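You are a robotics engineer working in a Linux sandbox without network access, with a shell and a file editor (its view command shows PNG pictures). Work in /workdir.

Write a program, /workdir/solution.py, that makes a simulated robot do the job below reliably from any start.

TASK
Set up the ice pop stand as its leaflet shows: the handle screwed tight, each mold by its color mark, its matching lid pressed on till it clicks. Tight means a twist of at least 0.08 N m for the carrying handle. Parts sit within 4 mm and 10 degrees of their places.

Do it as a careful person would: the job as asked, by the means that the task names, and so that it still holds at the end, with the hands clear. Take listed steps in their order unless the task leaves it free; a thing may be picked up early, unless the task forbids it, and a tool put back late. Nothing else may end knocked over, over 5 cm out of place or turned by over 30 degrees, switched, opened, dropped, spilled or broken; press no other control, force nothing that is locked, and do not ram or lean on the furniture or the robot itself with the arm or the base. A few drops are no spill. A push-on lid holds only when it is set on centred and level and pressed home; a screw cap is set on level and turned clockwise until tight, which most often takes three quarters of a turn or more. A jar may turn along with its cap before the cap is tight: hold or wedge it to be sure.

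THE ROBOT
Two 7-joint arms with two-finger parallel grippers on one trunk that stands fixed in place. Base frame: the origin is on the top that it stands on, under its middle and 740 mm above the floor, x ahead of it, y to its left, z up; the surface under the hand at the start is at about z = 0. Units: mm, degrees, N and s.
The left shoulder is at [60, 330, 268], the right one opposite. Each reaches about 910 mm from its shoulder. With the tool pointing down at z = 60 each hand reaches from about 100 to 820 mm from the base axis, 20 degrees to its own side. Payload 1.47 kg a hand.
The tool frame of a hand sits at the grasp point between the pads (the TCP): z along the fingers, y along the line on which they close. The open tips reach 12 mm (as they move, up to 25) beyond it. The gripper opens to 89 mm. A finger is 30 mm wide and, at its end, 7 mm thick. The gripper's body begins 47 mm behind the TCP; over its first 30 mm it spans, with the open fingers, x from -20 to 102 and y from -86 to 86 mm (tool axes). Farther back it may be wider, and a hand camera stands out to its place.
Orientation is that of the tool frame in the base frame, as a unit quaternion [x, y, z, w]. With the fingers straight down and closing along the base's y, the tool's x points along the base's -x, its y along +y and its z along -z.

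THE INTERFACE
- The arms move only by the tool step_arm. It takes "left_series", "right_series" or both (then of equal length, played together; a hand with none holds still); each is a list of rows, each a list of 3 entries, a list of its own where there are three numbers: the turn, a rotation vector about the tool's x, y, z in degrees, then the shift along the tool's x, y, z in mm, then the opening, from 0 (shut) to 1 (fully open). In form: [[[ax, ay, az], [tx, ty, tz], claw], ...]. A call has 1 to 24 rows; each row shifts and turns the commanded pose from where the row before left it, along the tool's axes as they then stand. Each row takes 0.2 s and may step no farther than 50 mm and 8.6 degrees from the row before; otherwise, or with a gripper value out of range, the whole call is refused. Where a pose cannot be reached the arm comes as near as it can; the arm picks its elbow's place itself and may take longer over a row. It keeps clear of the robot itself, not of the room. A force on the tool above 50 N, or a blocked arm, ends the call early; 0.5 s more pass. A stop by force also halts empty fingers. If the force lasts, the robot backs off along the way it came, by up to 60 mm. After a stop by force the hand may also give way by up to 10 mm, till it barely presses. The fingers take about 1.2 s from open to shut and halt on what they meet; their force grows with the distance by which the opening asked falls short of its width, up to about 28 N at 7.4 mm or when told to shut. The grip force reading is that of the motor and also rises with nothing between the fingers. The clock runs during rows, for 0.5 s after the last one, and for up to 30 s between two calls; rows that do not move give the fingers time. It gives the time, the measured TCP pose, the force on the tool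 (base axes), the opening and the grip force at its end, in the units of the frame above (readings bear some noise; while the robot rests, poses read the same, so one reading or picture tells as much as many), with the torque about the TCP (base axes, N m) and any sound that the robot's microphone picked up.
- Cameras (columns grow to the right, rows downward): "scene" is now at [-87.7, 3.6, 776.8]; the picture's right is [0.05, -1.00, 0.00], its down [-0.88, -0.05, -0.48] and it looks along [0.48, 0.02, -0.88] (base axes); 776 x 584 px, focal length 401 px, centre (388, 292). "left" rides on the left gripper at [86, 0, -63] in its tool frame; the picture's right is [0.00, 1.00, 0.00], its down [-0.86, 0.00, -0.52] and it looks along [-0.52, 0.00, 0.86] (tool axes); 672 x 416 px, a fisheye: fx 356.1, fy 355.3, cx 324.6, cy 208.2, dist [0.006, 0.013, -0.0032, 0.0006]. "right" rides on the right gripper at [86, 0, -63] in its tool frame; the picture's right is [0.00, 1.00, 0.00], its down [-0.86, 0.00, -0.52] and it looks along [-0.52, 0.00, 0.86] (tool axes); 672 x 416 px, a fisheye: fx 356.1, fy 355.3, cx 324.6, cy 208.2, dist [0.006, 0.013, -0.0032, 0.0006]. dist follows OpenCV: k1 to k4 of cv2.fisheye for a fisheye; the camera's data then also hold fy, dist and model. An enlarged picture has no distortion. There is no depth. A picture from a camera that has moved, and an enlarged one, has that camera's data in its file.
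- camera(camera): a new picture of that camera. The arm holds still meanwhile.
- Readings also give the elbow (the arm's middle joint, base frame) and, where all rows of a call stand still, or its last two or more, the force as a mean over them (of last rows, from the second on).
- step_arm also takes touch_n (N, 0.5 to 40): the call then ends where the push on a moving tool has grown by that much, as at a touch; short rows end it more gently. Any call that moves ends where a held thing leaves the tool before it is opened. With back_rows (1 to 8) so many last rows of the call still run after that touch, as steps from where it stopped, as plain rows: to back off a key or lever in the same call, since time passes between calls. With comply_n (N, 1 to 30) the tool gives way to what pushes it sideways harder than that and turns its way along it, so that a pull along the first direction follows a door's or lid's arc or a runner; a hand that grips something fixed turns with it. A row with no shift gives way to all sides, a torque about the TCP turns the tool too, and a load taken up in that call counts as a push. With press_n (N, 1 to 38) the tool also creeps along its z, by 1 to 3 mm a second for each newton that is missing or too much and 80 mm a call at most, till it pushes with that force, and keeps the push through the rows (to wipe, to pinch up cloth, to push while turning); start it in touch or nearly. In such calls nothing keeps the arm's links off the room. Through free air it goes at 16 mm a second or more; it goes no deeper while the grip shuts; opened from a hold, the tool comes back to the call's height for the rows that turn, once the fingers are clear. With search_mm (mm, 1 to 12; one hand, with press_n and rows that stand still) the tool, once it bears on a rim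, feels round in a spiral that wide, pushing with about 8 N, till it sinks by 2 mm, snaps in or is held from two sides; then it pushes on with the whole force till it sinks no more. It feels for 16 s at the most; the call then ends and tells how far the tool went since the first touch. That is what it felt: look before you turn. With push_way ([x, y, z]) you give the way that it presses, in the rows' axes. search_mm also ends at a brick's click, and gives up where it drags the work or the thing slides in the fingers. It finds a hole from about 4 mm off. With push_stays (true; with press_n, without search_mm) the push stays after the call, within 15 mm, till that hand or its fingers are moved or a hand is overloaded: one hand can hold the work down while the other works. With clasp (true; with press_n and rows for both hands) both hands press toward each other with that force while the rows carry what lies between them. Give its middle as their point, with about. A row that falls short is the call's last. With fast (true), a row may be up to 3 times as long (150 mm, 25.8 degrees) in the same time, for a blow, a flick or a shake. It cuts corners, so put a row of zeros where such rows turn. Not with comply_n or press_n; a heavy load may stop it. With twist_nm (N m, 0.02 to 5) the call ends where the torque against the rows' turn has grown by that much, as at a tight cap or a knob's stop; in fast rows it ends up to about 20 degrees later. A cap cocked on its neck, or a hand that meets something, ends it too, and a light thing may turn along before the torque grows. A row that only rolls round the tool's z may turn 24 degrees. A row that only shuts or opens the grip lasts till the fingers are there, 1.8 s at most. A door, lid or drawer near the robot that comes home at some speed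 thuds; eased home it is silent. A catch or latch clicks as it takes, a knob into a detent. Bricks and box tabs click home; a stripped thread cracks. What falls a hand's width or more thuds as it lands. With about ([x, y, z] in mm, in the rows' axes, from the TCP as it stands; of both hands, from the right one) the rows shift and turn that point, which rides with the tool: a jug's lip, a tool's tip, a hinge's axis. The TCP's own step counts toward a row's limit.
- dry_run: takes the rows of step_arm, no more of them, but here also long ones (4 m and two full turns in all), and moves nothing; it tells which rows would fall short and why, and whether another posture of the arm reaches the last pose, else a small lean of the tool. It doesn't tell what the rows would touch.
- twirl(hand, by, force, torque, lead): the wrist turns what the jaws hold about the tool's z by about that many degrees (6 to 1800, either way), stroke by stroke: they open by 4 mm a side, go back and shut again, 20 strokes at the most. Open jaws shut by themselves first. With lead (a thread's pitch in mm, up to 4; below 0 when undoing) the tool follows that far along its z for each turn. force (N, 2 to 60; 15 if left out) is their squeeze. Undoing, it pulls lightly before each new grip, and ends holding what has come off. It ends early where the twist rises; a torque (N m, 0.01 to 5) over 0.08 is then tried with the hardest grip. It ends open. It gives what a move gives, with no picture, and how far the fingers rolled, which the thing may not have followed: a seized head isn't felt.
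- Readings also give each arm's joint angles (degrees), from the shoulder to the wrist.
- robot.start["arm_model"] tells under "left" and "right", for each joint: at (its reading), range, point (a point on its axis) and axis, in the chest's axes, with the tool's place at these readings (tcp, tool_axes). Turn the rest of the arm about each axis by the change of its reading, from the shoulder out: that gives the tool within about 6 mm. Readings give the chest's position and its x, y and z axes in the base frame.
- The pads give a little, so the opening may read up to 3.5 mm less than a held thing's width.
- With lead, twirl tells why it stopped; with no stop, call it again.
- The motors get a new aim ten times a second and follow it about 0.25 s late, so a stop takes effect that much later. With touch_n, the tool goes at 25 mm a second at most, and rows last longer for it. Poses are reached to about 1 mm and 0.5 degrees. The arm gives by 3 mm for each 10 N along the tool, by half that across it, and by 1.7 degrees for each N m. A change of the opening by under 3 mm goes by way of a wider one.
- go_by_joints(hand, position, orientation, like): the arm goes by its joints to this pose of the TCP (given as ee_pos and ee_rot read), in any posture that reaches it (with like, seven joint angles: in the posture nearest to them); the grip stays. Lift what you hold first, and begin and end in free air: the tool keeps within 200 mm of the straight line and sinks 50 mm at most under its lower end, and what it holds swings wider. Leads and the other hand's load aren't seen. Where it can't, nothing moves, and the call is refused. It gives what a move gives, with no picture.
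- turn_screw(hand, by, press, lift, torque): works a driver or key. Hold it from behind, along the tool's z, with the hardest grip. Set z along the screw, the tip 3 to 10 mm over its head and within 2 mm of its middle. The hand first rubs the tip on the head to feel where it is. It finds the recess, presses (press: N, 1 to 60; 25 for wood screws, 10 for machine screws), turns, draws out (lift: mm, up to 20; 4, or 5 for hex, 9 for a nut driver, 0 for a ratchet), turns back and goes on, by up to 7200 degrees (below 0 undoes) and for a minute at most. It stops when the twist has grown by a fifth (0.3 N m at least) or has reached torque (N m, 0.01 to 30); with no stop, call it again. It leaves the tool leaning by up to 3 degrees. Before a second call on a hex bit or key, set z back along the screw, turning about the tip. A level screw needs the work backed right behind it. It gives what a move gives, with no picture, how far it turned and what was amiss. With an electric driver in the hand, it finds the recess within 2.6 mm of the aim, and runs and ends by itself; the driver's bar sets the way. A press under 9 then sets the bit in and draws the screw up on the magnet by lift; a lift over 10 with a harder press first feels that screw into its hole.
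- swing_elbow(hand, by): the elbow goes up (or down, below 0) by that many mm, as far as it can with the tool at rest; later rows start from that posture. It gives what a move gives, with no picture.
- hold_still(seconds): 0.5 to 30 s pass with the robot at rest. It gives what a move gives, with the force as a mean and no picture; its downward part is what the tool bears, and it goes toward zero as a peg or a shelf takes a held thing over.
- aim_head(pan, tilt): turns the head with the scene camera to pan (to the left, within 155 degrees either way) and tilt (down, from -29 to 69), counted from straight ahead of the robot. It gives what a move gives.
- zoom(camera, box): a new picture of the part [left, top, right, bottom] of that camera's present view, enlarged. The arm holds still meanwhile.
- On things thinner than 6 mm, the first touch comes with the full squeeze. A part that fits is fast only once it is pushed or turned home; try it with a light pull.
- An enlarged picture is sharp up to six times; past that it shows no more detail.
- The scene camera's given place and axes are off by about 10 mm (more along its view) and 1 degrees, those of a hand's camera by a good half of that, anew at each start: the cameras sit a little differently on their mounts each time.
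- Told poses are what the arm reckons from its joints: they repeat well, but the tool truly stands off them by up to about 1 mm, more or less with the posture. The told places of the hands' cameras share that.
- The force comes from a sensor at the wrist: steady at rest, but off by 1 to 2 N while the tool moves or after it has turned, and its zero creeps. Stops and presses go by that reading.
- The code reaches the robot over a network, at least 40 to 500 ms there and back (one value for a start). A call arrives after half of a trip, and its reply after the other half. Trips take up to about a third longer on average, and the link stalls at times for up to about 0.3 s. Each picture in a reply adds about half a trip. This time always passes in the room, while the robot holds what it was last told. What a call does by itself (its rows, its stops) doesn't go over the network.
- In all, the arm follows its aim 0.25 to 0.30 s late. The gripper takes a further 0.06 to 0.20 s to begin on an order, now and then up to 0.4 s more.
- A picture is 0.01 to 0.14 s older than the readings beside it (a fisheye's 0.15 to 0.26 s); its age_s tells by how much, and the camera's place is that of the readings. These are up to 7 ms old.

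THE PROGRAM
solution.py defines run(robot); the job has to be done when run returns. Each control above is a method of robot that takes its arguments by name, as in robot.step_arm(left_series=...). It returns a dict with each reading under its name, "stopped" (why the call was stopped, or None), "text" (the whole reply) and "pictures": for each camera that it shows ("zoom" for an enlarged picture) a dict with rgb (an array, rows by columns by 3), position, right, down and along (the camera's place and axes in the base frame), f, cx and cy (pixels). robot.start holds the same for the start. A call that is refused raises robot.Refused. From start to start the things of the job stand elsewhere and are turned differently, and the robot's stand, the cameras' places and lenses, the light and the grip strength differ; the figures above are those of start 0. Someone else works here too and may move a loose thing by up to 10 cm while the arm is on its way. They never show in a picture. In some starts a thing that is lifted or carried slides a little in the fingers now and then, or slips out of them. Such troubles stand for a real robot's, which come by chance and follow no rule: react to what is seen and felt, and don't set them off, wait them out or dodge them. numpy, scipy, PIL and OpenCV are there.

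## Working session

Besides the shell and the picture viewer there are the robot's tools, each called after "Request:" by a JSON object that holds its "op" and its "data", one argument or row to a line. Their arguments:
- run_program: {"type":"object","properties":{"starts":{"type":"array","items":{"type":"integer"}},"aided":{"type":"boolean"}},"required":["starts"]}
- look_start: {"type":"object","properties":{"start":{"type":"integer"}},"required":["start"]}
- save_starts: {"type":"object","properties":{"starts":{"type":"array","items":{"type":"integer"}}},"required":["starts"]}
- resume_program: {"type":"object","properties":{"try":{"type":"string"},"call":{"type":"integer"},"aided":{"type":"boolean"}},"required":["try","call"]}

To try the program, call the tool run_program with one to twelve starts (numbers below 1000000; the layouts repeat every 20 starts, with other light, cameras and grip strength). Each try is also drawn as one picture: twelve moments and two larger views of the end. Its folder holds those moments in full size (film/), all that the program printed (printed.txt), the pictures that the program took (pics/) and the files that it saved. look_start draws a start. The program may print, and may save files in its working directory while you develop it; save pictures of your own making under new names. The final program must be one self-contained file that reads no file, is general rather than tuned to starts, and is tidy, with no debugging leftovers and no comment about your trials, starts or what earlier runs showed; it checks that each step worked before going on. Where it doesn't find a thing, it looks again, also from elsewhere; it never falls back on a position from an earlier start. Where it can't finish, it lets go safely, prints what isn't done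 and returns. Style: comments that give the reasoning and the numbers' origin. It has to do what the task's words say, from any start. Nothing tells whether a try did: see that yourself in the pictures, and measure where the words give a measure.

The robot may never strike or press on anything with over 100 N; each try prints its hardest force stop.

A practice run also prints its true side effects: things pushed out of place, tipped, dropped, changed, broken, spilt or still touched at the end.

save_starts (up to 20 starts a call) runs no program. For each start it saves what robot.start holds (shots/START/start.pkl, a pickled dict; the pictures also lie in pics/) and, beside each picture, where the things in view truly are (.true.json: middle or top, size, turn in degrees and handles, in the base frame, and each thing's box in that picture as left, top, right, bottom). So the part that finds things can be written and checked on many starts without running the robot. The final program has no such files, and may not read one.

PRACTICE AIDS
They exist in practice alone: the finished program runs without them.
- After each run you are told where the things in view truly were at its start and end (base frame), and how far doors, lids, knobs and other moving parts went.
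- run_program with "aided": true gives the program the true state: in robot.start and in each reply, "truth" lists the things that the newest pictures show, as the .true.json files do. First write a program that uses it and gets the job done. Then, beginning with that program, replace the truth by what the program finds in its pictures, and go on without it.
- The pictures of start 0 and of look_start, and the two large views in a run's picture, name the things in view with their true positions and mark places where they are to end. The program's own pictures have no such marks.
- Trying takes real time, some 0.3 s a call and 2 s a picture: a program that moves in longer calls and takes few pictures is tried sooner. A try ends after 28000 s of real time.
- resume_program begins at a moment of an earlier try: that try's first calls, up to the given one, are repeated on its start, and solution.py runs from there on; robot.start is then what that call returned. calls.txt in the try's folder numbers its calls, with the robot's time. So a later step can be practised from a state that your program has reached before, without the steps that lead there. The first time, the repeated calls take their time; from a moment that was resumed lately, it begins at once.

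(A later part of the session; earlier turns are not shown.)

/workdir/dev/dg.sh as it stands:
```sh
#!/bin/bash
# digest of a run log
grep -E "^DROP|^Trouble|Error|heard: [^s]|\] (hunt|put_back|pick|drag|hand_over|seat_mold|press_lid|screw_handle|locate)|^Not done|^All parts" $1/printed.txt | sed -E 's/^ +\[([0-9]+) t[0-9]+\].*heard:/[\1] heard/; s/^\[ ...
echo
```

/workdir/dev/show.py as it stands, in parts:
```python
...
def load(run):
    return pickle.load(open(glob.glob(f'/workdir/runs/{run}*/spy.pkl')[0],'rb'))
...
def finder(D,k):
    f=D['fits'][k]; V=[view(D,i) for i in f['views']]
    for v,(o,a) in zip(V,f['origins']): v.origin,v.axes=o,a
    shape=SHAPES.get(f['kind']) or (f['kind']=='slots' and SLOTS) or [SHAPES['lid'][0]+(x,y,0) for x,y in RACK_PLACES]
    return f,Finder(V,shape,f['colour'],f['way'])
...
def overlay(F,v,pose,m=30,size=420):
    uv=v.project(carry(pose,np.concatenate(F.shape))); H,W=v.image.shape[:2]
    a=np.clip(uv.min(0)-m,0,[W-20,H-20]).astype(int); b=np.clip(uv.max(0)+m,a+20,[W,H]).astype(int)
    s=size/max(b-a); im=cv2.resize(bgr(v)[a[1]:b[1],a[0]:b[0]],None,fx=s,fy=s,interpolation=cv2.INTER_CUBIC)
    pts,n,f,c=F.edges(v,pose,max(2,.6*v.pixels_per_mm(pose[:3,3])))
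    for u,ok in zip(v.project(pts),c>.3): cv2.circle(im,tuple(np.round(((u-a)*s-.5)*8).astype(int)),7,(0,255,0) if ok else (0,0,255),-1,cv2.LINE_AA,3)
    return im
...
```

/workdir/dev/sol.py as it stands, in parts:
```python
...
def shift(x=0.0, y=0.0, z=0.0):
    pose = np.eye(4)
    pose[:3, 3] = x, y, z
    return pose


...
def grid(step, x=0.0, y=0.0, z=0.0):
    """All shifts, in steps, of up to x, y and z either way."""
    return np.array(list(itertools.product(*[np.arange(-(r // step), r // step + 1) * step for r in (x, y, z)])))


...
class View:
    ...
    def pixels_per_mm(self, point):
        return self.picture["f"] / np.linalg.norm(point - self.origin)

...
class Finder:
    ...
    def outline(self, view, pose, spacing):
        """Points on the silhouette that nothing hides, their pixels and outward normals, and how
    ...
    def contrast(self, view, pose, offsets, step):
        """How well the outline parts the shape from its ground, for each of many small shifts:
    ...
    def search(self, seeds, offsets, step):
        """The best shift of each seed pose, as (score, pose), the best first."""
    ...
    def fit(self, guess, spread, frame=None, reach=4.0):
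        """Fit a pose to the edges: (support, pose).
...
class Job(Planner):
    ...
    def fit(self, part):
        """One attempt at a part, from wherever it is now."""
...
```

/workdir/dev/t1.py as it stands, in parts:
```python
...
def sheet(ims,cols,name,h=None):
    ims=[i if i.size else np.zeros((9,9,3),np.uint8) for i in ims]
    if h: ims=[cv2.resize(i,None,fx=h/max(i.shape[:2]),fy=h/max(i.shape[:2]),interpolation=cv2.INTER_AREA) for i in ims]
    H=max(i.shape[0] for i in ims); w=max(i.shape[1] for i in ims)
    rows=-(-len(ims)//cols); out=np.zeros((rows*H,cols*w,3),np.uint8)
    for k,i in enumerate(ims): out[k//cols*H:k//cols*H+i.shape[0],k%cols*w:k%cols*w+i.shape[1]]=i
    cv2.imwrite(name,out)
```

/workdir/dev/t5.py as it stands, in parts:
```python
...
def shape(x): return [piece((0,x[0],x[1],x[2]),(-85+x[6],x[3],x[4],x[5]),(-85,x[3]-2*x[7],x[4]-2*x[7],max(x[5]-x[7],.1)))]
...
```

View /workdir/runs/022_start134/pics/054_zoom.png

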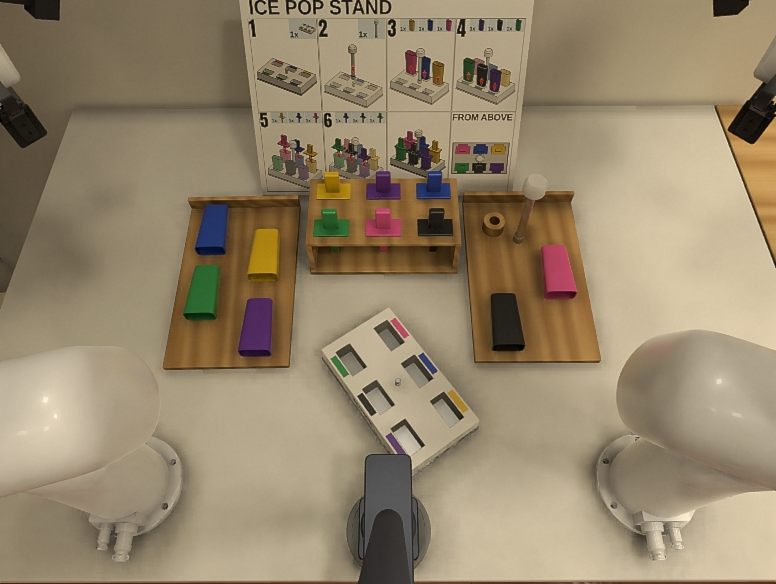

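```bash
cd /workdir/dev; cat fake.py | head -80; cat t1.py | head -30; cat drop.py; cat full.py
```

```text
# offline planner test: kinematic fake robot, vision stubbed
from t1 import *
class Fake:
    class Refused(Exception): pass
    def __init__(s,n):
        s.start=pickle.load(open(f'/workdir/shots/{n}/start.pkl','rb')); s.state=dict(s.start); s.t=0
        s.arms={h:Arm(s.start,h) for h in('left','right')}; s.near=999; s.j4=0
        s.truth=json.load(open(f'/workdir/shots/{n}/pics/000_scene.true.json'))['things']
    def reply(s,stop=None):
        for h,a in s.arms.items():
            s.state.update({h+'_ee_pos':a.pose[:3,3].copy(),h+'_ee_rot':Rotation.from_matrix(a.pose[:3,:3]).as_quat(),h+'_joint angles':a.joints,h+'_grip_width':a.width})
        return dict(s.state,text='',stopped=stop)
    def aim_head(s,**k): return s.reply()
    def dry_run(s,**k): s.dry=getattr(s,'dry',0)+1; assert len(list(k.values())[0])<=24; return dict(text='')
    def twirl(s,**k): return s.reply('torque')
    def camera(s,camera): return dict(pictures=s.start['pictures'])
    def go_by_joints(s,hand,like,**k): a=s.arms[hand]; s.jumps=getattr(s,'jumps',0)+(distance(a.pose,a.rest)>10); a.joints=np.array(like); a.pose=a.rest; s.t+=1; return s.reply()
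    def step_arm(s,**k):
        for h,a in s.arms.items():
            for r,t,c in k.get(h+'_series',[]):
                assert np.linalg.norm(r)<=8.6 and np.linalg.norm(t)<=50,(r,t)
                a.pose=a.pose@shift(*t)@turn(*r); a.joints=a.solve(a.pose,a.joints); a.width=c*88.7; s.t+=.2
                s.near=min(s.near,cdist(*[b.bones(b.joints).reshape(-1,3) for b in s.arms.values()]).min()); s.j4=max(s.j4,a.joints[3])
        s.t+=.7
        return s.reply()
def desc(T): return f"yaw{(heading(T)):.0f} lean{angle_between(T[:3,2],(0,0,-1))*np.sign(T[2,0]*-1+1e-9):.0f}"
class FakeJob(Job):
    verbose=False; noroute=0
    def look(s,*a): return None
    def sight(s,*a): return True
    def sight_load(s,*a): pass
    def pin_to_stand(s,*a): pass
    def look_round(s): s.overview()
    def check_load(s,a): pass
    def hunt(s,p): p.pose=p.hint
    def in_place(s,p,v): p.pose=s.seat(p); return True
    def take(s,arm,part,g):
        s.grip(arm,g.width); arm.load,arm.hold,arm.held_width=part,g.hold,arm.width
        if s.verbose: print(part.name,g.style,arm.side,arm.pose[:3,3].round(),desc(arm.pose),f'cost {g.cost:.1f}')
        return True
    def feel(s,arm,*c,force=6,stride=5):
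        s.play(arm,stepped(arm.pose,c,20)); 
        if force==5 and arm.load.kind=='lid': s.clicks+=1
        return 8 if force==3 else 0
    def route(s,arm,goal,onward=()):
        try: return super().route(arm,goal,onward)
        except Trouble:
            s.noroute+=1
            if s.verbose: print('  no route',arm.side,arm.pose[:3,3].round(),desc(arm.pose),arm.joints.round(),'->',goal[:3,3].round(),desc(goal),(s.reach(arm,[goal]) or [np.zeros(1)])[-1].round())
            raise
    def side_view(s,h,p):
        r=super().side_view(h,p)
        if not r: print('  no side view of',p.name)
        return r
    def plan_hold(s,h,w):
        r=super().plan_hold(h,w); s.held=desc(s.stand.pose@r); return r
    def plan_handover(s,g):
        r=super().plan_handover(g); s.hz.append(int(g.load.middle(r[0]@g.hold)[2]/10+.5)); return r
    def let_go(s,arm):
        s.leans.append(round(angle_between(arm.pose[:3,2],(0,0,-1)))); super().let_go(arm)
def world(P,f,M=np.eye(4)):
    T=f.truth; g=lambda n:[t for t in T if t['name']==n]
    t=g('pop stand')[0]; P.stand.pose=M@shift(*t['centre'][:2],37)@turn(z=(t['yaw']+180)%180-90); s=1 if t['yaw']<0 else -1
    P.seats={c:(a*s,b*s) for c,(a,b) in {'yellow': (1, -1), 'blue': (1, 0), 'pink': (1, 1), 'purple': (-1, -1), 'black': (-1, 0), 'green': (-1, 1)}.items()}
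    for c,t in zip(('purple','yellow','green','blue','black','pink'),g('pop mold')): P.molds[c].pose=M@resting(P.molds[c],(*t['centre'][:2],10),RESTING['mold'][0],t['yaw']+90)
    for c,t in zip(('green','pink','black','yellow','purple','blue'),g('stick lid')): P.lids[c].pose=M@shift(*t['centre'][:2],80)
    P.handle.pose=M@shift(*g('carrying handle')[0]['centre'][:2],10)
    rack=shift(*np.mean([l.pose[:3,3] for l in P.lids.values()],0)); P.place_rack(rack); P.backdrop = [rack @ LEAFLET, rack @ WALL]
def dry(n,verbose=True,M=np.eye(4)):
    f=Fake(n); P=FakeJob(f); P.verbose=verbose; P.leans=[]; P.hz=[]; P.held=None; world(P,f,M); t0=time.time(); P.overview()
    P.assemble()
    print(n,M[:2,3],'ok' if all(p.fitted for p in P.parts[1:]) else 'FAIL',f'{f.t:.0f}s sim, {time.time()-t0:.0f}s cpu near {f.near:.0f} j4 {f.j4:.0f} dry {f.dry} noroute {P.noroute} jumps {getattr(f,"jumps",0)} hz {P.hz} leans',P.leans[:6],flush=True)
if __name__=='__main__':
    for a in sys.argv[1:]:
        n,*d=map(int,a.split(',')); dry(n,len(sys.argv)<3,shift(*d))
import sys,pickle,json,time; sys.path.insert(0,'/workdir/dev')
from sol import *
np.set_printoptions(precision=2, suppress=True, linewidth=200)
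def draw(view,shape,pose,im=None,s=2,floor=-np.inf,col=(0,255,0)):
    if im is None:
        im=view.picture['rgb'][:,:,::-1].copy(); im[view.hidden>0]//=2; im[view.hidden>0,0]+=60
        im=cv2.resize(im,None,fx=s,fy=s,interpolation=cv2.INTER_CUBIC)
    _,uv,n=outline(view,shape,pose,3.0,floor)
    for u in uv: cv2.circle(im,tuple(np.round((u*s-0.5)*8).astype(int)),4,col,-1,cv2.LINE_AA,3)
    return im
def crop(view,shape,pose,im,s=2,m=25):
    uv=view.project(carry(pose,np.concatenate(shape))); a=np.maximum(uv.min(0)-m,0)*s; b=(uv.max(0)+m)*s
    return im[int(a[1]):max(int(b[1]),int(a[1])+5),int(a[0]):max(int(b[0]),int(a[0])+5)]
def sheet(ims,cols,name,h=None):
    ims=[i if i.size else np.zeros((9,9,3),np.uint8) for i in ims]
    if h: ims=[cv2.resize(i,None,fx=h/max(i.shape[:2]),fy=h/max(i.shape[:2]),interpolation=cv2.INTER_AREA) for i in ims]
    H=max(i.shape[0] for i in ims); w=max(i.shape[1] for i in ims)
    rows=-(-len(ims)//cols); out=np.zeros((rows*H,cols*w,3),np.uint8)
    for k,i in enumerate(ims): out[k//cols*H:k//cols*H+i.shape[0],k%cols*w:k%cols*w+i.shape[1]]=i
    cv2.imwrite(name,out)

# ---- dev: drop each chosen part once, somewhere on its way -------------------
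DROP = dict(kinds=('handle', 'mold', 'lid'), done=set(), rng=None, chance=0.6, left={})
ATTEMPTS = 8
SEARCHES = 1
_play = Rig.play
def _dropping_play(self, arm, poses, **options):
    poses, part = list(poses), arm.load
    if DROP['rng'] is None: DROP['rng'] = np.random.default_rng(int(abs(self.cameras['left'].white.sum()) * 1000))
    rng = DROP['rng']
    if part and not options and part.kind in DROP['kinds'] and part.name not in DROP['done'] and len(poses) >= 3:
        if part.name not in DROP['left']:
            DROP['left'][part.name] = int(rng.integers(6, dict(handle=13, mold=48, lid=18)[part.kind])) if rng.random() < DROP['chance'] or part.kind == 'handle' else 9999
        n = DROP['left'][part.name]
        if n <= len(poses):
            DROP['done'].add(part.name)
            a = max(0, min(n, len(poses) - 2) - 3)
            if a: _play(self, arm, poses[:a])
            moving = poses[a:a + 6]
            steps = [inverse(p) @ q for p, q in zip([arm.pose] + moving, moving)]
            clip = lambda v: (v * min(1, 8.5 / (np.linalg.norm(v) + 1e-9))).tolist()
            rows = [[clip(rotation_vector(s)), s[:3, 3].tolist(), 0.0 if i < min(2, len(steps) - 2) else min(1.0, (arm.width + 9) / FULLY_OPEN)] for i, s in enumerate(steps)]
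            print(f"DROP {part.name} from {part.middle(moving[min(2, len(moving) - 1)] @ arm.hold)}")
            self.call('step_arm', **{f'{arm.side}_series': rows})
            self.call('step_arm', **{f'{arm.side}_series': [[[0, 0, 0], [0, 0, 0], 0.0]]})
            self.check_load(arm)
            return _play(self, arm, poses[a + 5:] or poses[-1:])
        DROP['left'][part.name] -= len(poses)
    return _play(self, arm, poses, **options)
Rig.play = _dropping_play
trace(Job, 'fetch', 'pick', 'drag', 'hand_over', 'seat_mold', 'press_lid', 'screw_handle', 'hold_stand', 'hunt', 'put_back', 'look_round', 'locate', 'inspect')
run = spied(run)
```

```bash
cd /workdir/dev; cat > h1.py <<'E'
from show import *
import glob
run=sys.argv[1]
D=load(run)
ks=[k for k,f in enumerate(D['fits']) if f['kind']=='handle']
k=ks[0]; f,F=finder(D,k)
t=[t for t in F.views[-1].truth if t['name']=='carrying handle'][0]; print(t['centre'], f['support'], f['pose'][:3,3], len(f['args'][0]))
print([s[:3,3] for s in f['args'][0]])
true=shift(*t['centre'][:2],10)
for v in F.views:
    c=F.contrast(v,true,grid(3,6,6),3.0); i=(c[0]/np.maximum(c[1],1)).argmax()
    print(v.index,v.cam,c[:,12],c[:,i],grid(3,6,6)[i], F.outline(v,true,4*v.pixels_per_mm(true[:3,3]))[3])
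print(F.search([true],grid(3,14,14),3.0)[0][0],F.search([f['pose']],grid(3,14,14),3.0)[0][0])
print(F.fit(true,(5,5,1,.1,.1,6)))
sheet([overlay(F,v,true) for v in F.views],5,'../pics/a.png')
E
python3 h1.py 022_start134
```

```text
[437.0, -206.0, 82.0] 0.37734693877551023 [  97.66 -343.87    8.79] 6
[array([  96., -347.,   10.]), array([  81., -372.,   10.]), array([ 115., -316.,   10.]), array([382., 136.,  10.]), array([ 99., 344.,  10.]), array([ 386., -135.,   10.])]
6 left [ 0.  29.5] [ 0.  29.5] [-6. -6. -0.] 59
7 left [ 0. 39.] [ 0. 39.] [-6. -6. -0.] 78
8 left [ 0. 33.] [ 0. 33.] [-6. -6. -0.] 66
9 left [ 0. 29.] [ 0. 29.] [-6. -6. -0.] 58
10 right [ 0. 30.] [ 0. 30.] [-6. -6. -0.] 60
11 right [ 5.39 38.  ] [ 5.39 38.  ] [ 0.  0. -0.] 76
12 right [ 0. 34.] [ 0. 34.] [-6. -6. -0.] 68
13 right [ 0. 30.] [ 0. 30.] [-6. -6. -0.] 60
14 scene [18.59 59.  ] [18.59 59.  ] [ 0.  0. -0.] 59
0.07457801676463932 0.1371181676696113
(np.float64(0.8659336419753086), array([[   1.  ,   -0.  ,   -0.  ,  436.75],
       [   0.  ,    1.  ,    0.  , -206.63],
       [   0.  ,   -0.  ,    1.  ,    9.72],
       [   0.  ,    0.  ,    0.  ,    1.  ]]))
```

```bash
cd /workdir; for r in runs/*; do n=$(grep -cE "stand moved|stand is not where|no longer where" $r/printed.txt 2>/dev/null); [ "$n" != 0 ] && echo "$r: $(grep -E "stand moved|stand is not where|no longer where" $r/printed.txt | head -3 | sed 's/Trouble: //' | tr '\n' ' ')"; done; ls runs | wc -l
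```

```text
runs/016_start45: the stand is not where it was. the stand is not where it was. the stand is not where it was. 
runs/017_start109: the stand is not where it was. 
runs/022_start121: the green mold is no longer where it was. 
runs/022_start134: the stand moved while it was looked at. 
44
```

```bash
cd /workdir; for s in 127 135 121 125 132; do echo "== $s"; bash dev/dg.sh runs/022_start$s | awk '/pick yellow mold/{print substr($0,1,200); exit} {print substr($0,1,300)}'; done
```

```text
== 127
31:pick handle right end; 
DROP handle from [312.6 -38.8 187.4]
!! the handle slipped out of the right hand.
   53:hunt handle; 54:locate handle; 63:locate handle; 69:locate handle; 77:locate handle; 83:locate handle; 94:locate handle; 100:locate handle; 113:locate handle; 121:locate handle; 130:locate handle; 137:locate handle; 149:locate handle; 149:locate handle; 155:locate handle; 162:locate handle; 17
!! the handle was not found.
   193:pick yellow mold left side; 202:hand_over left; 
== 135
31:pick handle right end; 
DROP handle from [ 241.8 -113.8  189.7]
!! the handle slipped out of the right hand.
   54:hunt handle; 55:locate handle; 62:locate handle; 69:locate handle; 76:locate handle; 82:locate handle; 92:locate handle; 102:locate handle; 109:locate handle; 116:locate handle; 128:locate handle; 135:locate handle; 142:locate handle; 149:locate handle; 
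!! the handle was not found.
   159:pick yellow mold left side; 167:hand_over left; 180:seat_mold right; 
== 121
32:pick handle right end; 
DROP handle from [ 310.1 -103.   188. ]
   [47] heard thud; 
!! the handle slipped out of the right hand.
   54:hunt handle; 55:locate handle; 64:pick handle right rough; 
!! the fingers did not get the handle up.
   77:drag handle right; 
!! the handle had to be moved into the open first.
   84:hunt handle; 84:locate handle; 95:locate handle; 102:locate handle; 108:locate handle; 114:locate handle; 123:locate handle; 136:locate handle; 144:locate handle; 156:locate handle; 162:locate handle; 168:locate handle; 174:locate handle; 183:locate handle; 190:locate handle; 195:locate handle
!! the handle was not found.
   210:pick yellow mold left side; 218:hand_over left; 229:seat_mold right; 239:pick blue mold left side; 247:hand_over left; 
== 125
32:pick handle right end; 
DROP handle from [ 344.2 -126.5  290.3]
   [48] heard thud; 
!! the handle slipped out of the right hand.
   55:hunt handle; 56:locate handle; 63:locate handle; 70:locate handle; 78:locate handle; 85:locate handle; 92:drag handle right; 
!! the handle had to be moved into the open first.
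   99:hunt handle; 99:locate handle; 107:drag handle right; 
!! the handle had to be moved into the open first.
   115:hunt handle; 115:locate handle; 124:locate handle; 131:locate handle; 137:locate handle; 143:locate handle; 152:locate handle; 163:locate handle; 170:locate handle; 176:locate handle; 183:locate handle; 189:locate handle; 205:locate handle; 211:locate handle; 220:locate handle; 232:locate han
!! the handle was not found.
   279:pick yellow mold left side; 287:hand_over left; 298:seat_mold right; 310:pick blue mold left side; 318:hand_over left; 330:seat_mold right; 341:pick pink mold right side; 350:hand_over right; 3
== 132
32:pick handle right end; 
DROP handle from [ 337.5 -113.7  289.7]
   [48] heard thud; 
!! the handle slipped out of the right hand.
   56:hunt handle; 57:locate handle; 65:locate handle; 71:locate handle; 77:locate handle; 85:locate handle; 95:locate handle; 101:locate handle; 110:locate handle; 116:locate handle; 131:locate handle; 139:locate handle; 146:locate handle; 157:locate handle; 163:locate handle; 166:locate handle; 17
!! the handle was not found.
   197:pick yellow mold left side; 205:hand_over left; 216:seat_mold right; 228:pick blue mold left side; 236:hand_over left; 250:seat_mold right; 261:pick pink mold right side; 270:hand_over right; 2
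```

```bash
cd /workdir; for s in 132 127 135; do echo == $s; awk '/hunt handle/{p=1} p{print; n++} n>22{exit}' runs/022_start$s/printed.txt | cut -c1-130 | sed -E 's/ +/ /g'; done
```

```text
== 132
[56 t134] hunt handle
 fit52 handle None v16(s1) s0.34 [208.5 -5.8 37.8] h-1 err[-139.3 139.5 48.3] tilt 2/51 0.0s
 fit53 handle None v16(s1) s0.35 [ 364.4 -131.9 9.2] h2 err[18.3 12.1 19.7] tilt 1/51 0.0s
 fit54 handle None v16(s1) s0.64 [ 317.6 -192.7 18.4] h48 err[ 19.9 5.8 -38.9] tilt 87/51 0.0s
 fit55 handle None v16(s1) s0.71 [ 438.1 -225.6 15.9] h96 err[ 86.1 -10. -36.4] tilt 83/51 0.0s
 fit56 handle None v16(s1) s0.12 [ 242.9 -351.2 18.8] h-90 err[-101.6 -277.5 -37.4] tilt 86/51 0.0s
 fit57 handle None v16(s1) s0.33 [ 249. -468.6 17.7] h96 err[-103.1 -252.7 -37. ] tilt 85/51 0.0s
 fit58 handle None v16(s1) s0.54 [ 420.9 -104.9 18.2] h-135 err[ 25.2 -10.2 -40. ] tilt 88/51 0.0s
 fit59 handle None v16(s1) s0.05 [ 249. -377.5 16.9] h-95 err[-102.4 -303.5 -38.1] tilt 85/51 0.0s
[57 t134] locate handle 
 fit60 handle None v19(r3) s0.45 [ 436.8 -226.2 16.1] h95 err[ 85.2 -10.5 -36.7] tilt 83/51 0.1s
 fit61 handle None v19(r3) s0.55 [ 415.8 -225.2 50.2] h90 err[ 70.3 -8.7 -11.2] tilt 90/51 1.5s
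 fit62 handle None v19(r3) s0.49 [416. -72.8 56.9] h91 err[71.9 0.7 -3.6] tilt 90/51 0.3s
 fit63 handle None v19(r3) s0.47 [ 420.8 -266.7 14.4] h90 err[ 75.7 -50.2 -47. ] tilt 90/51 1.7s
 fit64 handle None v19(r3) s0.37 [430.7 -84.1 -2.3] h90 err[ 86. -10.5 -60. ] tilt 87/51 0.3s
[65 t159] locate handle 
 fit65 handle None v22(r3) s0.29 [ 403.9 -131.1 10.6] h-0 err[60.3 13.4 21.1] tilt 1/51 0.1s
 fit66 handle None v22(r3) s0.35 [ 410. -121.5 52.3] h2 err[47.2 28.5 60.4] tilt 15/51 1.9s
 fit67 handle None v22(r3) s0.59 [ 382. -120.1 192.8] h2 err[54.3 19.8 62.6] tilt 165/51 0.4s
 fit68 handle None v22(r3) s0.48 [ 426.9 -185.8 67.8] h90 err[81.8 30.7 6.6] tilt 90/51 1.9s
 fit69 handle None v22(r3) s0.45 [426.2 -39.6 66.5] h90 err[81.6 33.9 6. ] tilt 90/51 0.4s
[71 t180] locate handle 
 fit70 handle None v25(r3) s0.26 [ 88.6 -428.1 8.7] h-0 err[-256. -282.5 19.2] tilt 1/51 0.1s
== 127
[53 t139] hunt handle
 fit52 handle None v16(s1) s0.34 [202.5 106.9 38.7] h-9 err[-119.3 84.9 93.1] tilt 3/91 0.0s
 fit53 handle None v16(s1) s0.18 [ 379.1 -124.8 10.8] h-1 err[ 59.4 -142. 65.2] tilt 2/91 0.0s
 fit54 handle None v16(s1) s0.78 [332.9 -50.6 14.7] h107 err[-7.3 -2.3 0.2] tilt 88/91 0.0s
 fit55 handle None v16(s1) s0.44 [320. -3.2 19.2] h113 err[-27.3 42.3 7.2] tilt 86/91 0.0s
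 fit56 handle None v16(s1) s0.70 [299.7 64.4 15.6] h-79 err[ -5.6 -24.9 9.2] tilt 81/91 0.0s
 fit57 handle None v16(s1) s0.40 [326.8 -19. 17.1] h124 err[-31.4 19.6 12.2] tilt 80/91 0.0s
 fit58 handle None v16(s1) s0.01 [ 225.6 -345.1 18.6] h-96 err[-101.2 -435.9 7.5] tilt 85/91 0.0s
 fit59 handle None v16(s1) s0.40 [282.1 82.4 18.3] h-63 err[-4.2 -1. -2.9] tilt 93/91 0.0s
[54 t139] locate handle 
 fit60 handle None v19(l3) s0.42 [332.2 -50.9 16.4] h106 err[-6.9 -2.3 -0.2] tilt 90/91 0.1s
 fit61 handle None v19(l3) s0.38 [338.9 -48.7 13.9] h106 err[ 0.7 -0. -8.1] tilt 94/91 2.0s
 fit62 handle None v19(l3) s0.37 [294.7 89.1 10.1] h106 err[-5. 0.3 -4.5] tilt 88/91 0.4s
 fit63 handle None v19(l3) s0.54 [342. -46. -5.5] h107 err[ 1.5 1. -10.2] tilt 80/91 1.5s
 fit64 handle None v19(l3) s0.42 [297.4 95.4 13.1] h108 err[ 0.3 8.3 -15.4] tilt 99/91 0.2s
[63 t167] locate handle 
 fit65 handle None v22(l3) s0.14 [297.7 56.3 10.8] h1 err[-21.4 36.1 65.3] tilt 0/91 0.1s
 fit66 handle None v22(l3) s0.21 [262.1 41.1 38.3] h0 err[-42.8 24.2 91.4] tilt 12/91 1.5s
 fit67 handle None v22(l3) s0.43 [303.1 53.5 186.2] h1 err[-30.5 29.5 99.3] tilt 168/91 0.4s
 fit68 handle None v22(l3) s0.35 [295.2 164.1 71.2] h-94 err[-26.9 73.6 65.8] tilt 81/91 1.6s
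 fit69 handle None v22(l3) s0.47 [284.3 33.8 83.1] h-94 err[-30.9 84.6 56.6] tilt 98/91 0.3s
[69 t187] locate handle 
 fit70 handle None v25(r3) s0.08 [ 382.9 -131.9 11. ] h-1 err[ 63.1 -151.8 65.5] tilt 1/91 0.1s
== 135
[54 t136] hunt handle
 fit49 handle None v16(s1) s0.19 [202.2 -61.4 37.4] h0 err[11.1 7.2 60.9] tilt 2/84 0.0s
 fit50 handle None v16(s1) s0.28 [ 320.3 -222.7 10.5] h3 err[ 127.6 -157.6 33.9] tilt 2/84 0.0s
 fit51 handle None v16(s1) s0.12 [ 237.1 -350.5 18.2] h-95 err[ 39.5 -355.3 -22.9] tilt 84/84 0.0s
 fit52 handle None v16(s1) s0.71 [ 228.6 -124. 45.8] h128 err[-6.4 -2. 3.8] tilt 85/84 0.0s
 fit53 handle None v16(s1) s0.23 [ 231.1 -480.1 17.9] h89 err[ 41.2 -342.7 -25.3] tilt 86/84 0.0s
 fit54 handle None v16(s1) s0.60 [147.9 -16.4 44.8] h-56 err[-3. -9. 4.9] tilt 83/84 0.0s
 fit55 handle None v16(s1) s0.02 [227.2 377.9 17.7] h92 err[ 34.1 515.1 -23.9] tilt 85/84 0.0s
 fit56 handle None v16(s1) s0.66 [ 415. -205.4 15.4] h-93 err[ 220.9 -210.8 -29.3] tilt 87/84 0.0s
[55 t136] locate handle 
 fit57 handle None v19(r3) s0.23 [ 229. -126.6 47.7] h127 err[-5.3 -3.9 5.1] tilt 86/84 0.1s
 fit58 handle None v19(r3) s0.58 [ 234.4 -121.7 37.1] h128 err[-0.8 -0.3 -1.4] tilt 82/84 1.6s
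 fit59 handle None v19(r3) s0.37 [150.5 -23.6 48.3] h130 err[ 5. -11.9 -9.7] tilt 98/84 0.2s
 fit60 handle None v19(r3) s0.57 [ 234.9 -121.6 37.8] h129 err[-0.6 -0.3 -1.1] tilt 83/84 1.4s
 fit61 handle None v19(r3) s0.37 [150.5 -23.6 48.2] h130 err[ 5. -11.9 -9.7] tilt 98/84 0.2s
[62 t153] locate handle 
 fit62 handle None v22(r3) s0.12 [ 389.4 -265.1 10.6] h-1 err[ 198.5 -200.9 34. ] tilt 1/84 0.1s
 fit63 handle None v22(r3) s0.17 [ 329.5 -236.1 57.9] h-1 err[ 155. -179.9 78.8] tilt 16/84 1.4s
 fit64 handle None v22(r3) s0.28 [ 378.3 -269.5 226.9] h-0 err[ 171.1 -195. 109.8] tilt 165/84 0.3s
 fit65 handle None v22(r3) s0.31 [ 421.7 -177.1 59.2] h-90 err[ 230.9 -182.6 11.6] tilt 90/84 1.6s
 fit66 handle None v22(r3) s0.36 [ 424.9 -311.5 48.3] h-91 err[ 234.5 -174. 1.9] tilt 89/84 0.3s
[69 t177] locate handle 
 fit67 handle None v25(r3) s0.15 [ 321.9 -234.1 9.4] h-0 err[ 130.9 -166.7 32.9] tilt 1/84 0.1s
```

```bash
cd /workdir/dev; python3 show.py 022_start135 s560 F58 && cp ../pics/a.png ../pics/b1.png; python3 show.py 022_start127 s560 F60 && cp ../pics/a.png ../pics/b2.png; python3 show.py 022_start132 s560 v17 v18 v19 && cp ../pics/a.png ../pics/b3.png; python3 -c "
import cv2,numpy as np
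ims=[cv2.imread(f'../pics/b{i}.png') for i in (1,2,3)]
w=max(i.shape[1] for i in ims)
cv2.imwrite('../pics/a.png',np.vstack([np.pad(i,((0,0),(0,w-i.shape[1]),(0,0))) for i in ims]))"
```

```text
(no output)
```

View /workdir/pics/a.png

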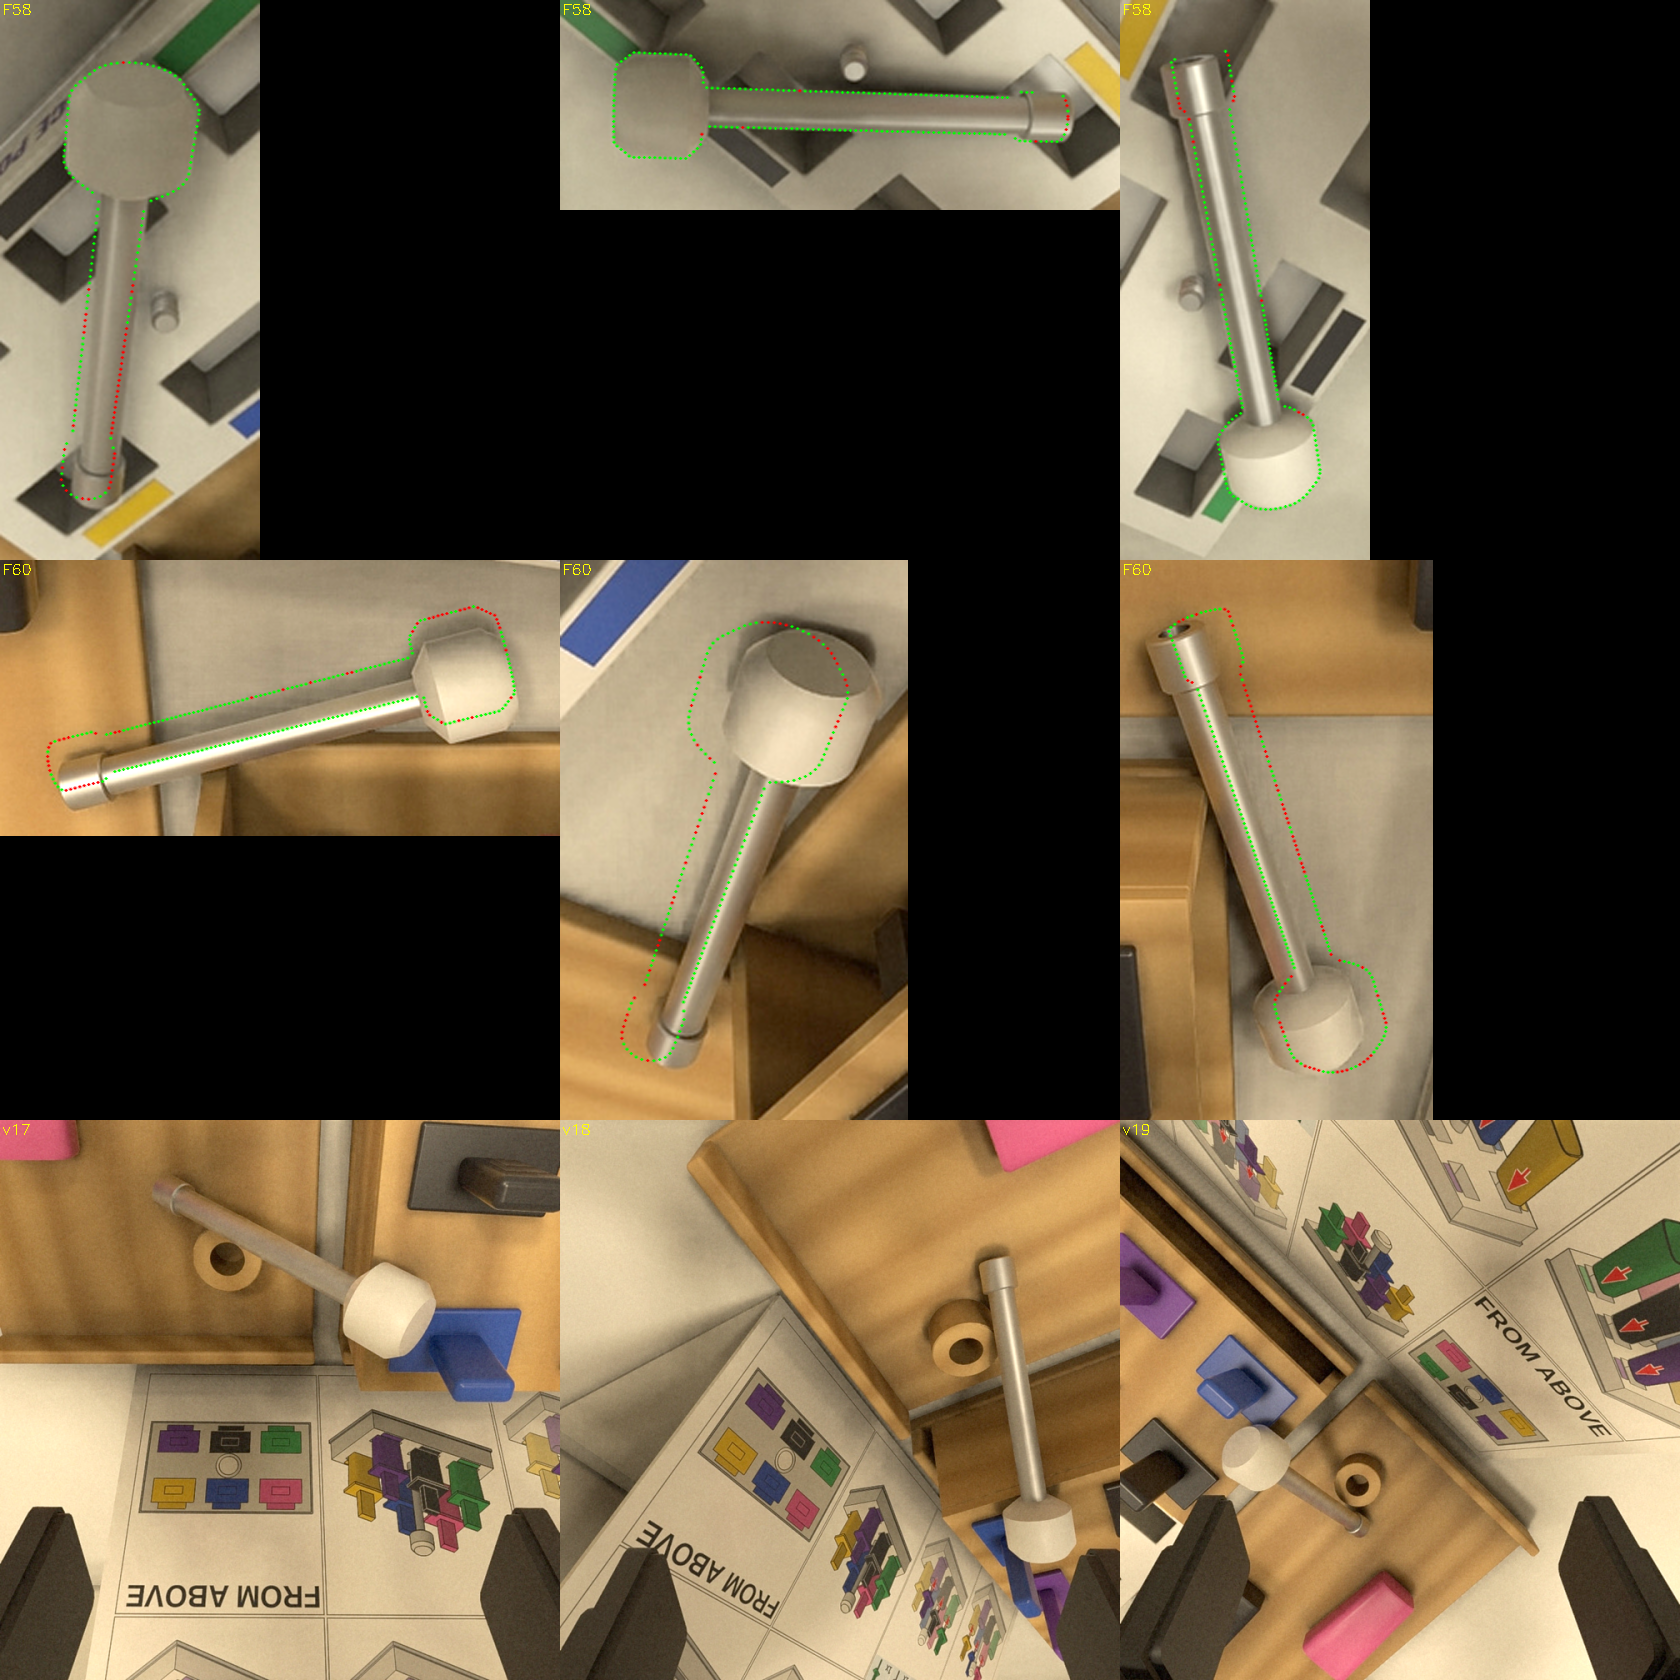

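```bash
cd /workdir; for s in 127 121 132; do echo "== $s"; bash dev/dg.sh runs/022_start$s | awk '/pick yellow mold/{p=1} p' | sed -E 's/(locate [a-z]+ (mold|lid); [0-9]+:){2,}/locate.. /g; s/ (left|right)/ \1/g; s/hand_over/ho/g' | cut -c1-330; done
```

```text
== 127
   193:pick yellow mold left side; 202:ho left; 
DROP yellow mold from [332.5 293.7 121.3]
   [204] heard thud; 
!! the yellow mold slipped out of the left hand.
   209:hunt yellow mold; 210:locate yellow mold; 218:pick yellow mold left side; 226:ho left; 240:seat_mold right; 252:pick blue mold left side; 260:ho left; 273:seat_mold right; 284:pick pink mold right side; 293:ho right; 307:seat_mold left; 318:pick purple mold left side; 326:ho left; 340:seat_mold right; 351:pick black mold 
DROP black mold from [ 293.3 -128.7  146.4]
   [373] heard thud; 
!! the black mold slipped out of the left hand.
   379:hunt black mold; 380:locate.. pick black mold right side; 402:ho right; 416:seat_mold left; 427:pick green mold left side; 435:ho left; 
!! the right arm fell short: None.
!! the right arm fell short: None.
!! the right arm fell short: None.
   465:put_back right; 473:hunt green mold; 473:locate green mold; 482:pick green mold right end; 
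!! the right arm fell short: None.
!! the right arm fell short: None.
!! the right arm fell short: None.
   506:put_back right; 513:hunt green mold; 513:locate green mold; 524:pick green mold left rough; 533:put_back left; 
!! the green mold had to be moved into the open first.
   541:hunt green mold; 541:locate green mold; 549:pick green mold left side; 557:ho left; 
!! the right arm fell short: None.
   574:put_back right; 582:pick yellow lid left end; 592:press_lid left; 599:pick blue lid left end; 
DROP blue lid from [419.7  33.5 246.9]
   [609] heard thud; 
!! the blue lid slipped out of the left hand.
   615:hunt blue lid; 616:locate blue lid; 624:pick blue lid left rough; 634:put_back left; 
!! the blue lid had to be moved into the open first.
   641:hunt blue lid; 641:locate blue lid; 649:pick blue lid left side; 657:ho left; 
!! the fingers did not get round the blue lid.
   667:ho left; 
!! the fingers did not get round the blue lid.
   677:ho left; 
!! the right arm fell short: None.
   680:put_back left; 687:hunt blue lid; 687:locate blue lid; 695:pick blue lid left side; 703:ho left; 716:press_lid right; 722:hunt pink lid; 724:locate pink lid; 732:pick pink lid left end; 
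DROP pink lid from [346.5 173.8 197.8]
!! the pink lid slipped out of the left hand.
   749:hunt pink lid; 750:locate pink lid; 758:pick pink lid left rough; 
!! the fingers did not get the pink lid up.
   770:pick pink lid left rough; 780:put_back left; 
!! the pink lid had to be moved into the open first.
   787:hunt pink lid; 787:locate pink lid; 795:pick pink lid left side; 803:ho left; 817:press_lid right; 823:hunt purple lid; 825:locate purple lid; 834:pick purple lid left end; 
DROP purple lid from [328.1 251.2 182.1]
   [844] heard thud; 
!! the purple lid slipped out of the left hand.
   851:hunt purple lid; 852:locate purple lid; 860:pick purple lid left rough; 869:put_back left; 
!! the purple lid had to be moved into the open first.
   877:hunt purple lid; 877:locate purple lid; 885:pick purple lid left side; 893:ho left; 907:press_lid right; 913:hunt black lid; 917:locate black lid; 925:pick black lid right side; 
!! the fingers did not get the black lid up.
   935:pick black lid right side; 
!! the fingers did not get the black lid up.
   946:pick black lid right rough; 954:put_back right; 
DROP black lid from [ 237.2 -148.3  118.5]
!! the black lid had to be moved into the open first.
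   964:hunt black lid; 964:locate black lid; 972:pick black lid right side; 980:ho right; 993:press_lid left; Not done: handle, green mold, green lid; 

== 121
   210:pick yellow mold left side; 218:ho left; 229:seat_mold right; 239:pick blue mold left side; 247:ho left; 
DROP blue mold from [223.7 101.4 174.2]
!! the blue mold slipped out of the right hand.
   266:hunt blue mold; 267:locate blue mold; 275:pick blue mold left rough; 284:put_back left; 
!! the blue mold had to be moved into the open first.
   291:hunt blue mold; 291:locate blue mold; 299:pick blue mold left side; 307:ho left; 319:seat_mold right; 330:pick pink mold right side; 338:ho right; 351:seat_mold left; 362:pick purple mold left side; 371:ho left; 
DROP purple mold from [278.5 236.1 142.7]
!! the purple mold slipped out of the left hand.
   378:hunt purple mold; 379:locate purple mold; 387:pick purple mold left side; 395:ho left; 409:seat_mold right; 420:pick black mold right side; 428:ho right; 
DROP black mold from [256.6 -57.7 144.5]
!! the black mold slipped out of the left hand.
   446:hunt black mold; 447:locate.. drag black mold left; 
!! the black mold had to be moved into the open first.
   470:hunt black mold; 470:locate black mold; 481:drag black mold left; 
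!! the black mold had to be moved into the open first.
   488:hunt black mold; 488:locate black mold; 497:drag black mold left; 
!! the black mold had to be moved into the open first.
   504:hunt black mold; 504:locate black mold; 514:drag black mold left; 
!! the black mold had to be moved into the open first.
   521:hunt black mold; 521:locate black mold; 530:drag black mold left; 
!! the black mold had to be moved into the open first.
   538:hunt black mold; 538:locate black mold; 546:pick black mold left rough; 
!! the fingers did not get the black mold up.
   557:drag black mold left; 
!! the black mold had to be moved into the open first.
   563:pick green mold left side; 
!! the green mold is no longer where it was.
   569:hunt green mold; 570:locate green mold; 578:pick green mold left side; 586:ho left; 
DROP green mold from [304.4 265.9 137.4]
   [588] heard thud; 
!! the green mold slipped out of the left hand.
   594:hunt green mold; 595:locate green mold; 603:pick green mold left side; 611:ho left; 622:seat_mold right; 634:pick yellow lid left end; 
DROP yellow lid from [355.7  81.3 246.9]
!! the yellow lid slipped out of the left hand.
   649:hunt yellow lid; 657:locate yellow lid; 664:locate yellow lid; 
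!! there is no room to take the yellow lid.
   676:hunt yellow lid; 676:locate yellow lid; 
!! there is no room to take the yellow lid.
   686:hunt yellow lid; 686:locate yellow lid; 
!! there is no room to take the yellow lid.
   696:hunt yellow lid; 696:locate yellow lid; 
!! there is no room to take the yellow lid.
   706:hunt yellow lid; 706:locate yellow lid; 
!! there is no room to take the yellow lid.
   716:hunt yellow lid; 716:locate yellow lid; 
!! there is no room to take the yellow lid.
   726:hunt yellow lid; 726:locate yellow lid; 
!! there is no room to take the yellow lid.
   736:pick blue lid right end; 746:press_lid right; 755:pick pink lid left end; 
DROP pink lid from [359.8   7.9 247. ]
!! the pink lid slipped out of the left hand.
   769:hunt pink lid; 770:locate pink lid; 778:pick pink lid left side; 787:ho left; 802:press_lid right; 808:hunt purple lid; 810:locate purple lid; 818:pick purple lid left end; 829:press_lid left; 836:pick green lid left end; 845:press_lid left; Not done: handle, black mold, yellow lid, black lid; 

== 132
   197:pick yellow mold left side; 205:ho left; 216:seat_mold right; 228:pick blue mold left side; 236:ho left; 250:seat_mold right; 261:pick pink mold right side; 270:ho right; 285:seat_mold left; 296:pick purple mold left side; 304:ho left; 
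DROP purple mold from [310.  199.6 194.7]
   [317] heard thud; 
!! the purple mold slipped out of the right hand.
   322:hunt purple mold; 323:locate purple mold; 331:pick purple mold left side; 
!! the purple mold slipped out of the left hand.
   343:hunt purple mold; 344:locate purple mold; 353:drag purple mold right; 
!! the purple mold had to be moved into the open first.
   361:hunt purple mold; 361:locate.. pick purple mold left side; 384:ho left; 398:seat_mold right; 409:pick black mold right side; 417:ho right; 
DROP black mold from [ 240.1 -105.5  178.1]
!! the black mold slipped out of the left hand.
   437:hunt black mold; 438:locate black mold; 446:pick black mold right side; 454:ho right; 467:seat_mold left; 478:pick green mold left side; 487:ho left; 503:seat_mold right; 516:pick yellow lid left end; 
DROP yellow lid from [301.6 204.2 182.8]
   [527] heard thud; 
!! the yellow lid slipped out of the left hand.
   533:hunt yellow lid; 534:locate yellow lid; 542:pick yellow lid left side; 550:ho left; 562:press_lid right; 569:pick blue lid right end; 
!! the fingers did not get the blue lid up.
   579:pick blue lid right end; 
DROP blue lid from [308.6 -38.3 246.9]
   [589] heard thud; 
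!! the blue lid slipped out of the right hand.
   595:hunt blue lid; 596:locate blue lid; 605:pick blue lid right rough; 615:put_back right; 
!! the blue lid had to be moved into the open first.
   623:hunt blue lid; 623:locate blue lid; 631:pick blue lid right side; 639:ho right; 652:press_lid left; 659:pick pink lid left end; 668:press_lid left; 675:pick purple lid left end; 
DROP purple lid from [166.6 -73.1 247.4]
   [685] heard thud; 
!! the purple lid slipped out of the left hand.
   690:hunt purple lid; 691:locate purple lid; 699:pick purple lid right end; 710:press_lid right; 717:pick black lid right end; 
DROP black lid from [ 300.5 -189.6  183.8]
!! the black lid slipped out of the right hand.
   734:hunt black lid; 735:locate black lid; 743:pick black lid right side; 751:ho right; 765:press_lid left; 772:pick green lid left end; [782] heard thud; 
!! the green lid slipped out of the left hand.
   788:hunt green lid; 789:locate green lid; 797:pick green lid left side; 805:ho left; 819:press_lid right; Not done: handle, yellow lid; 
```

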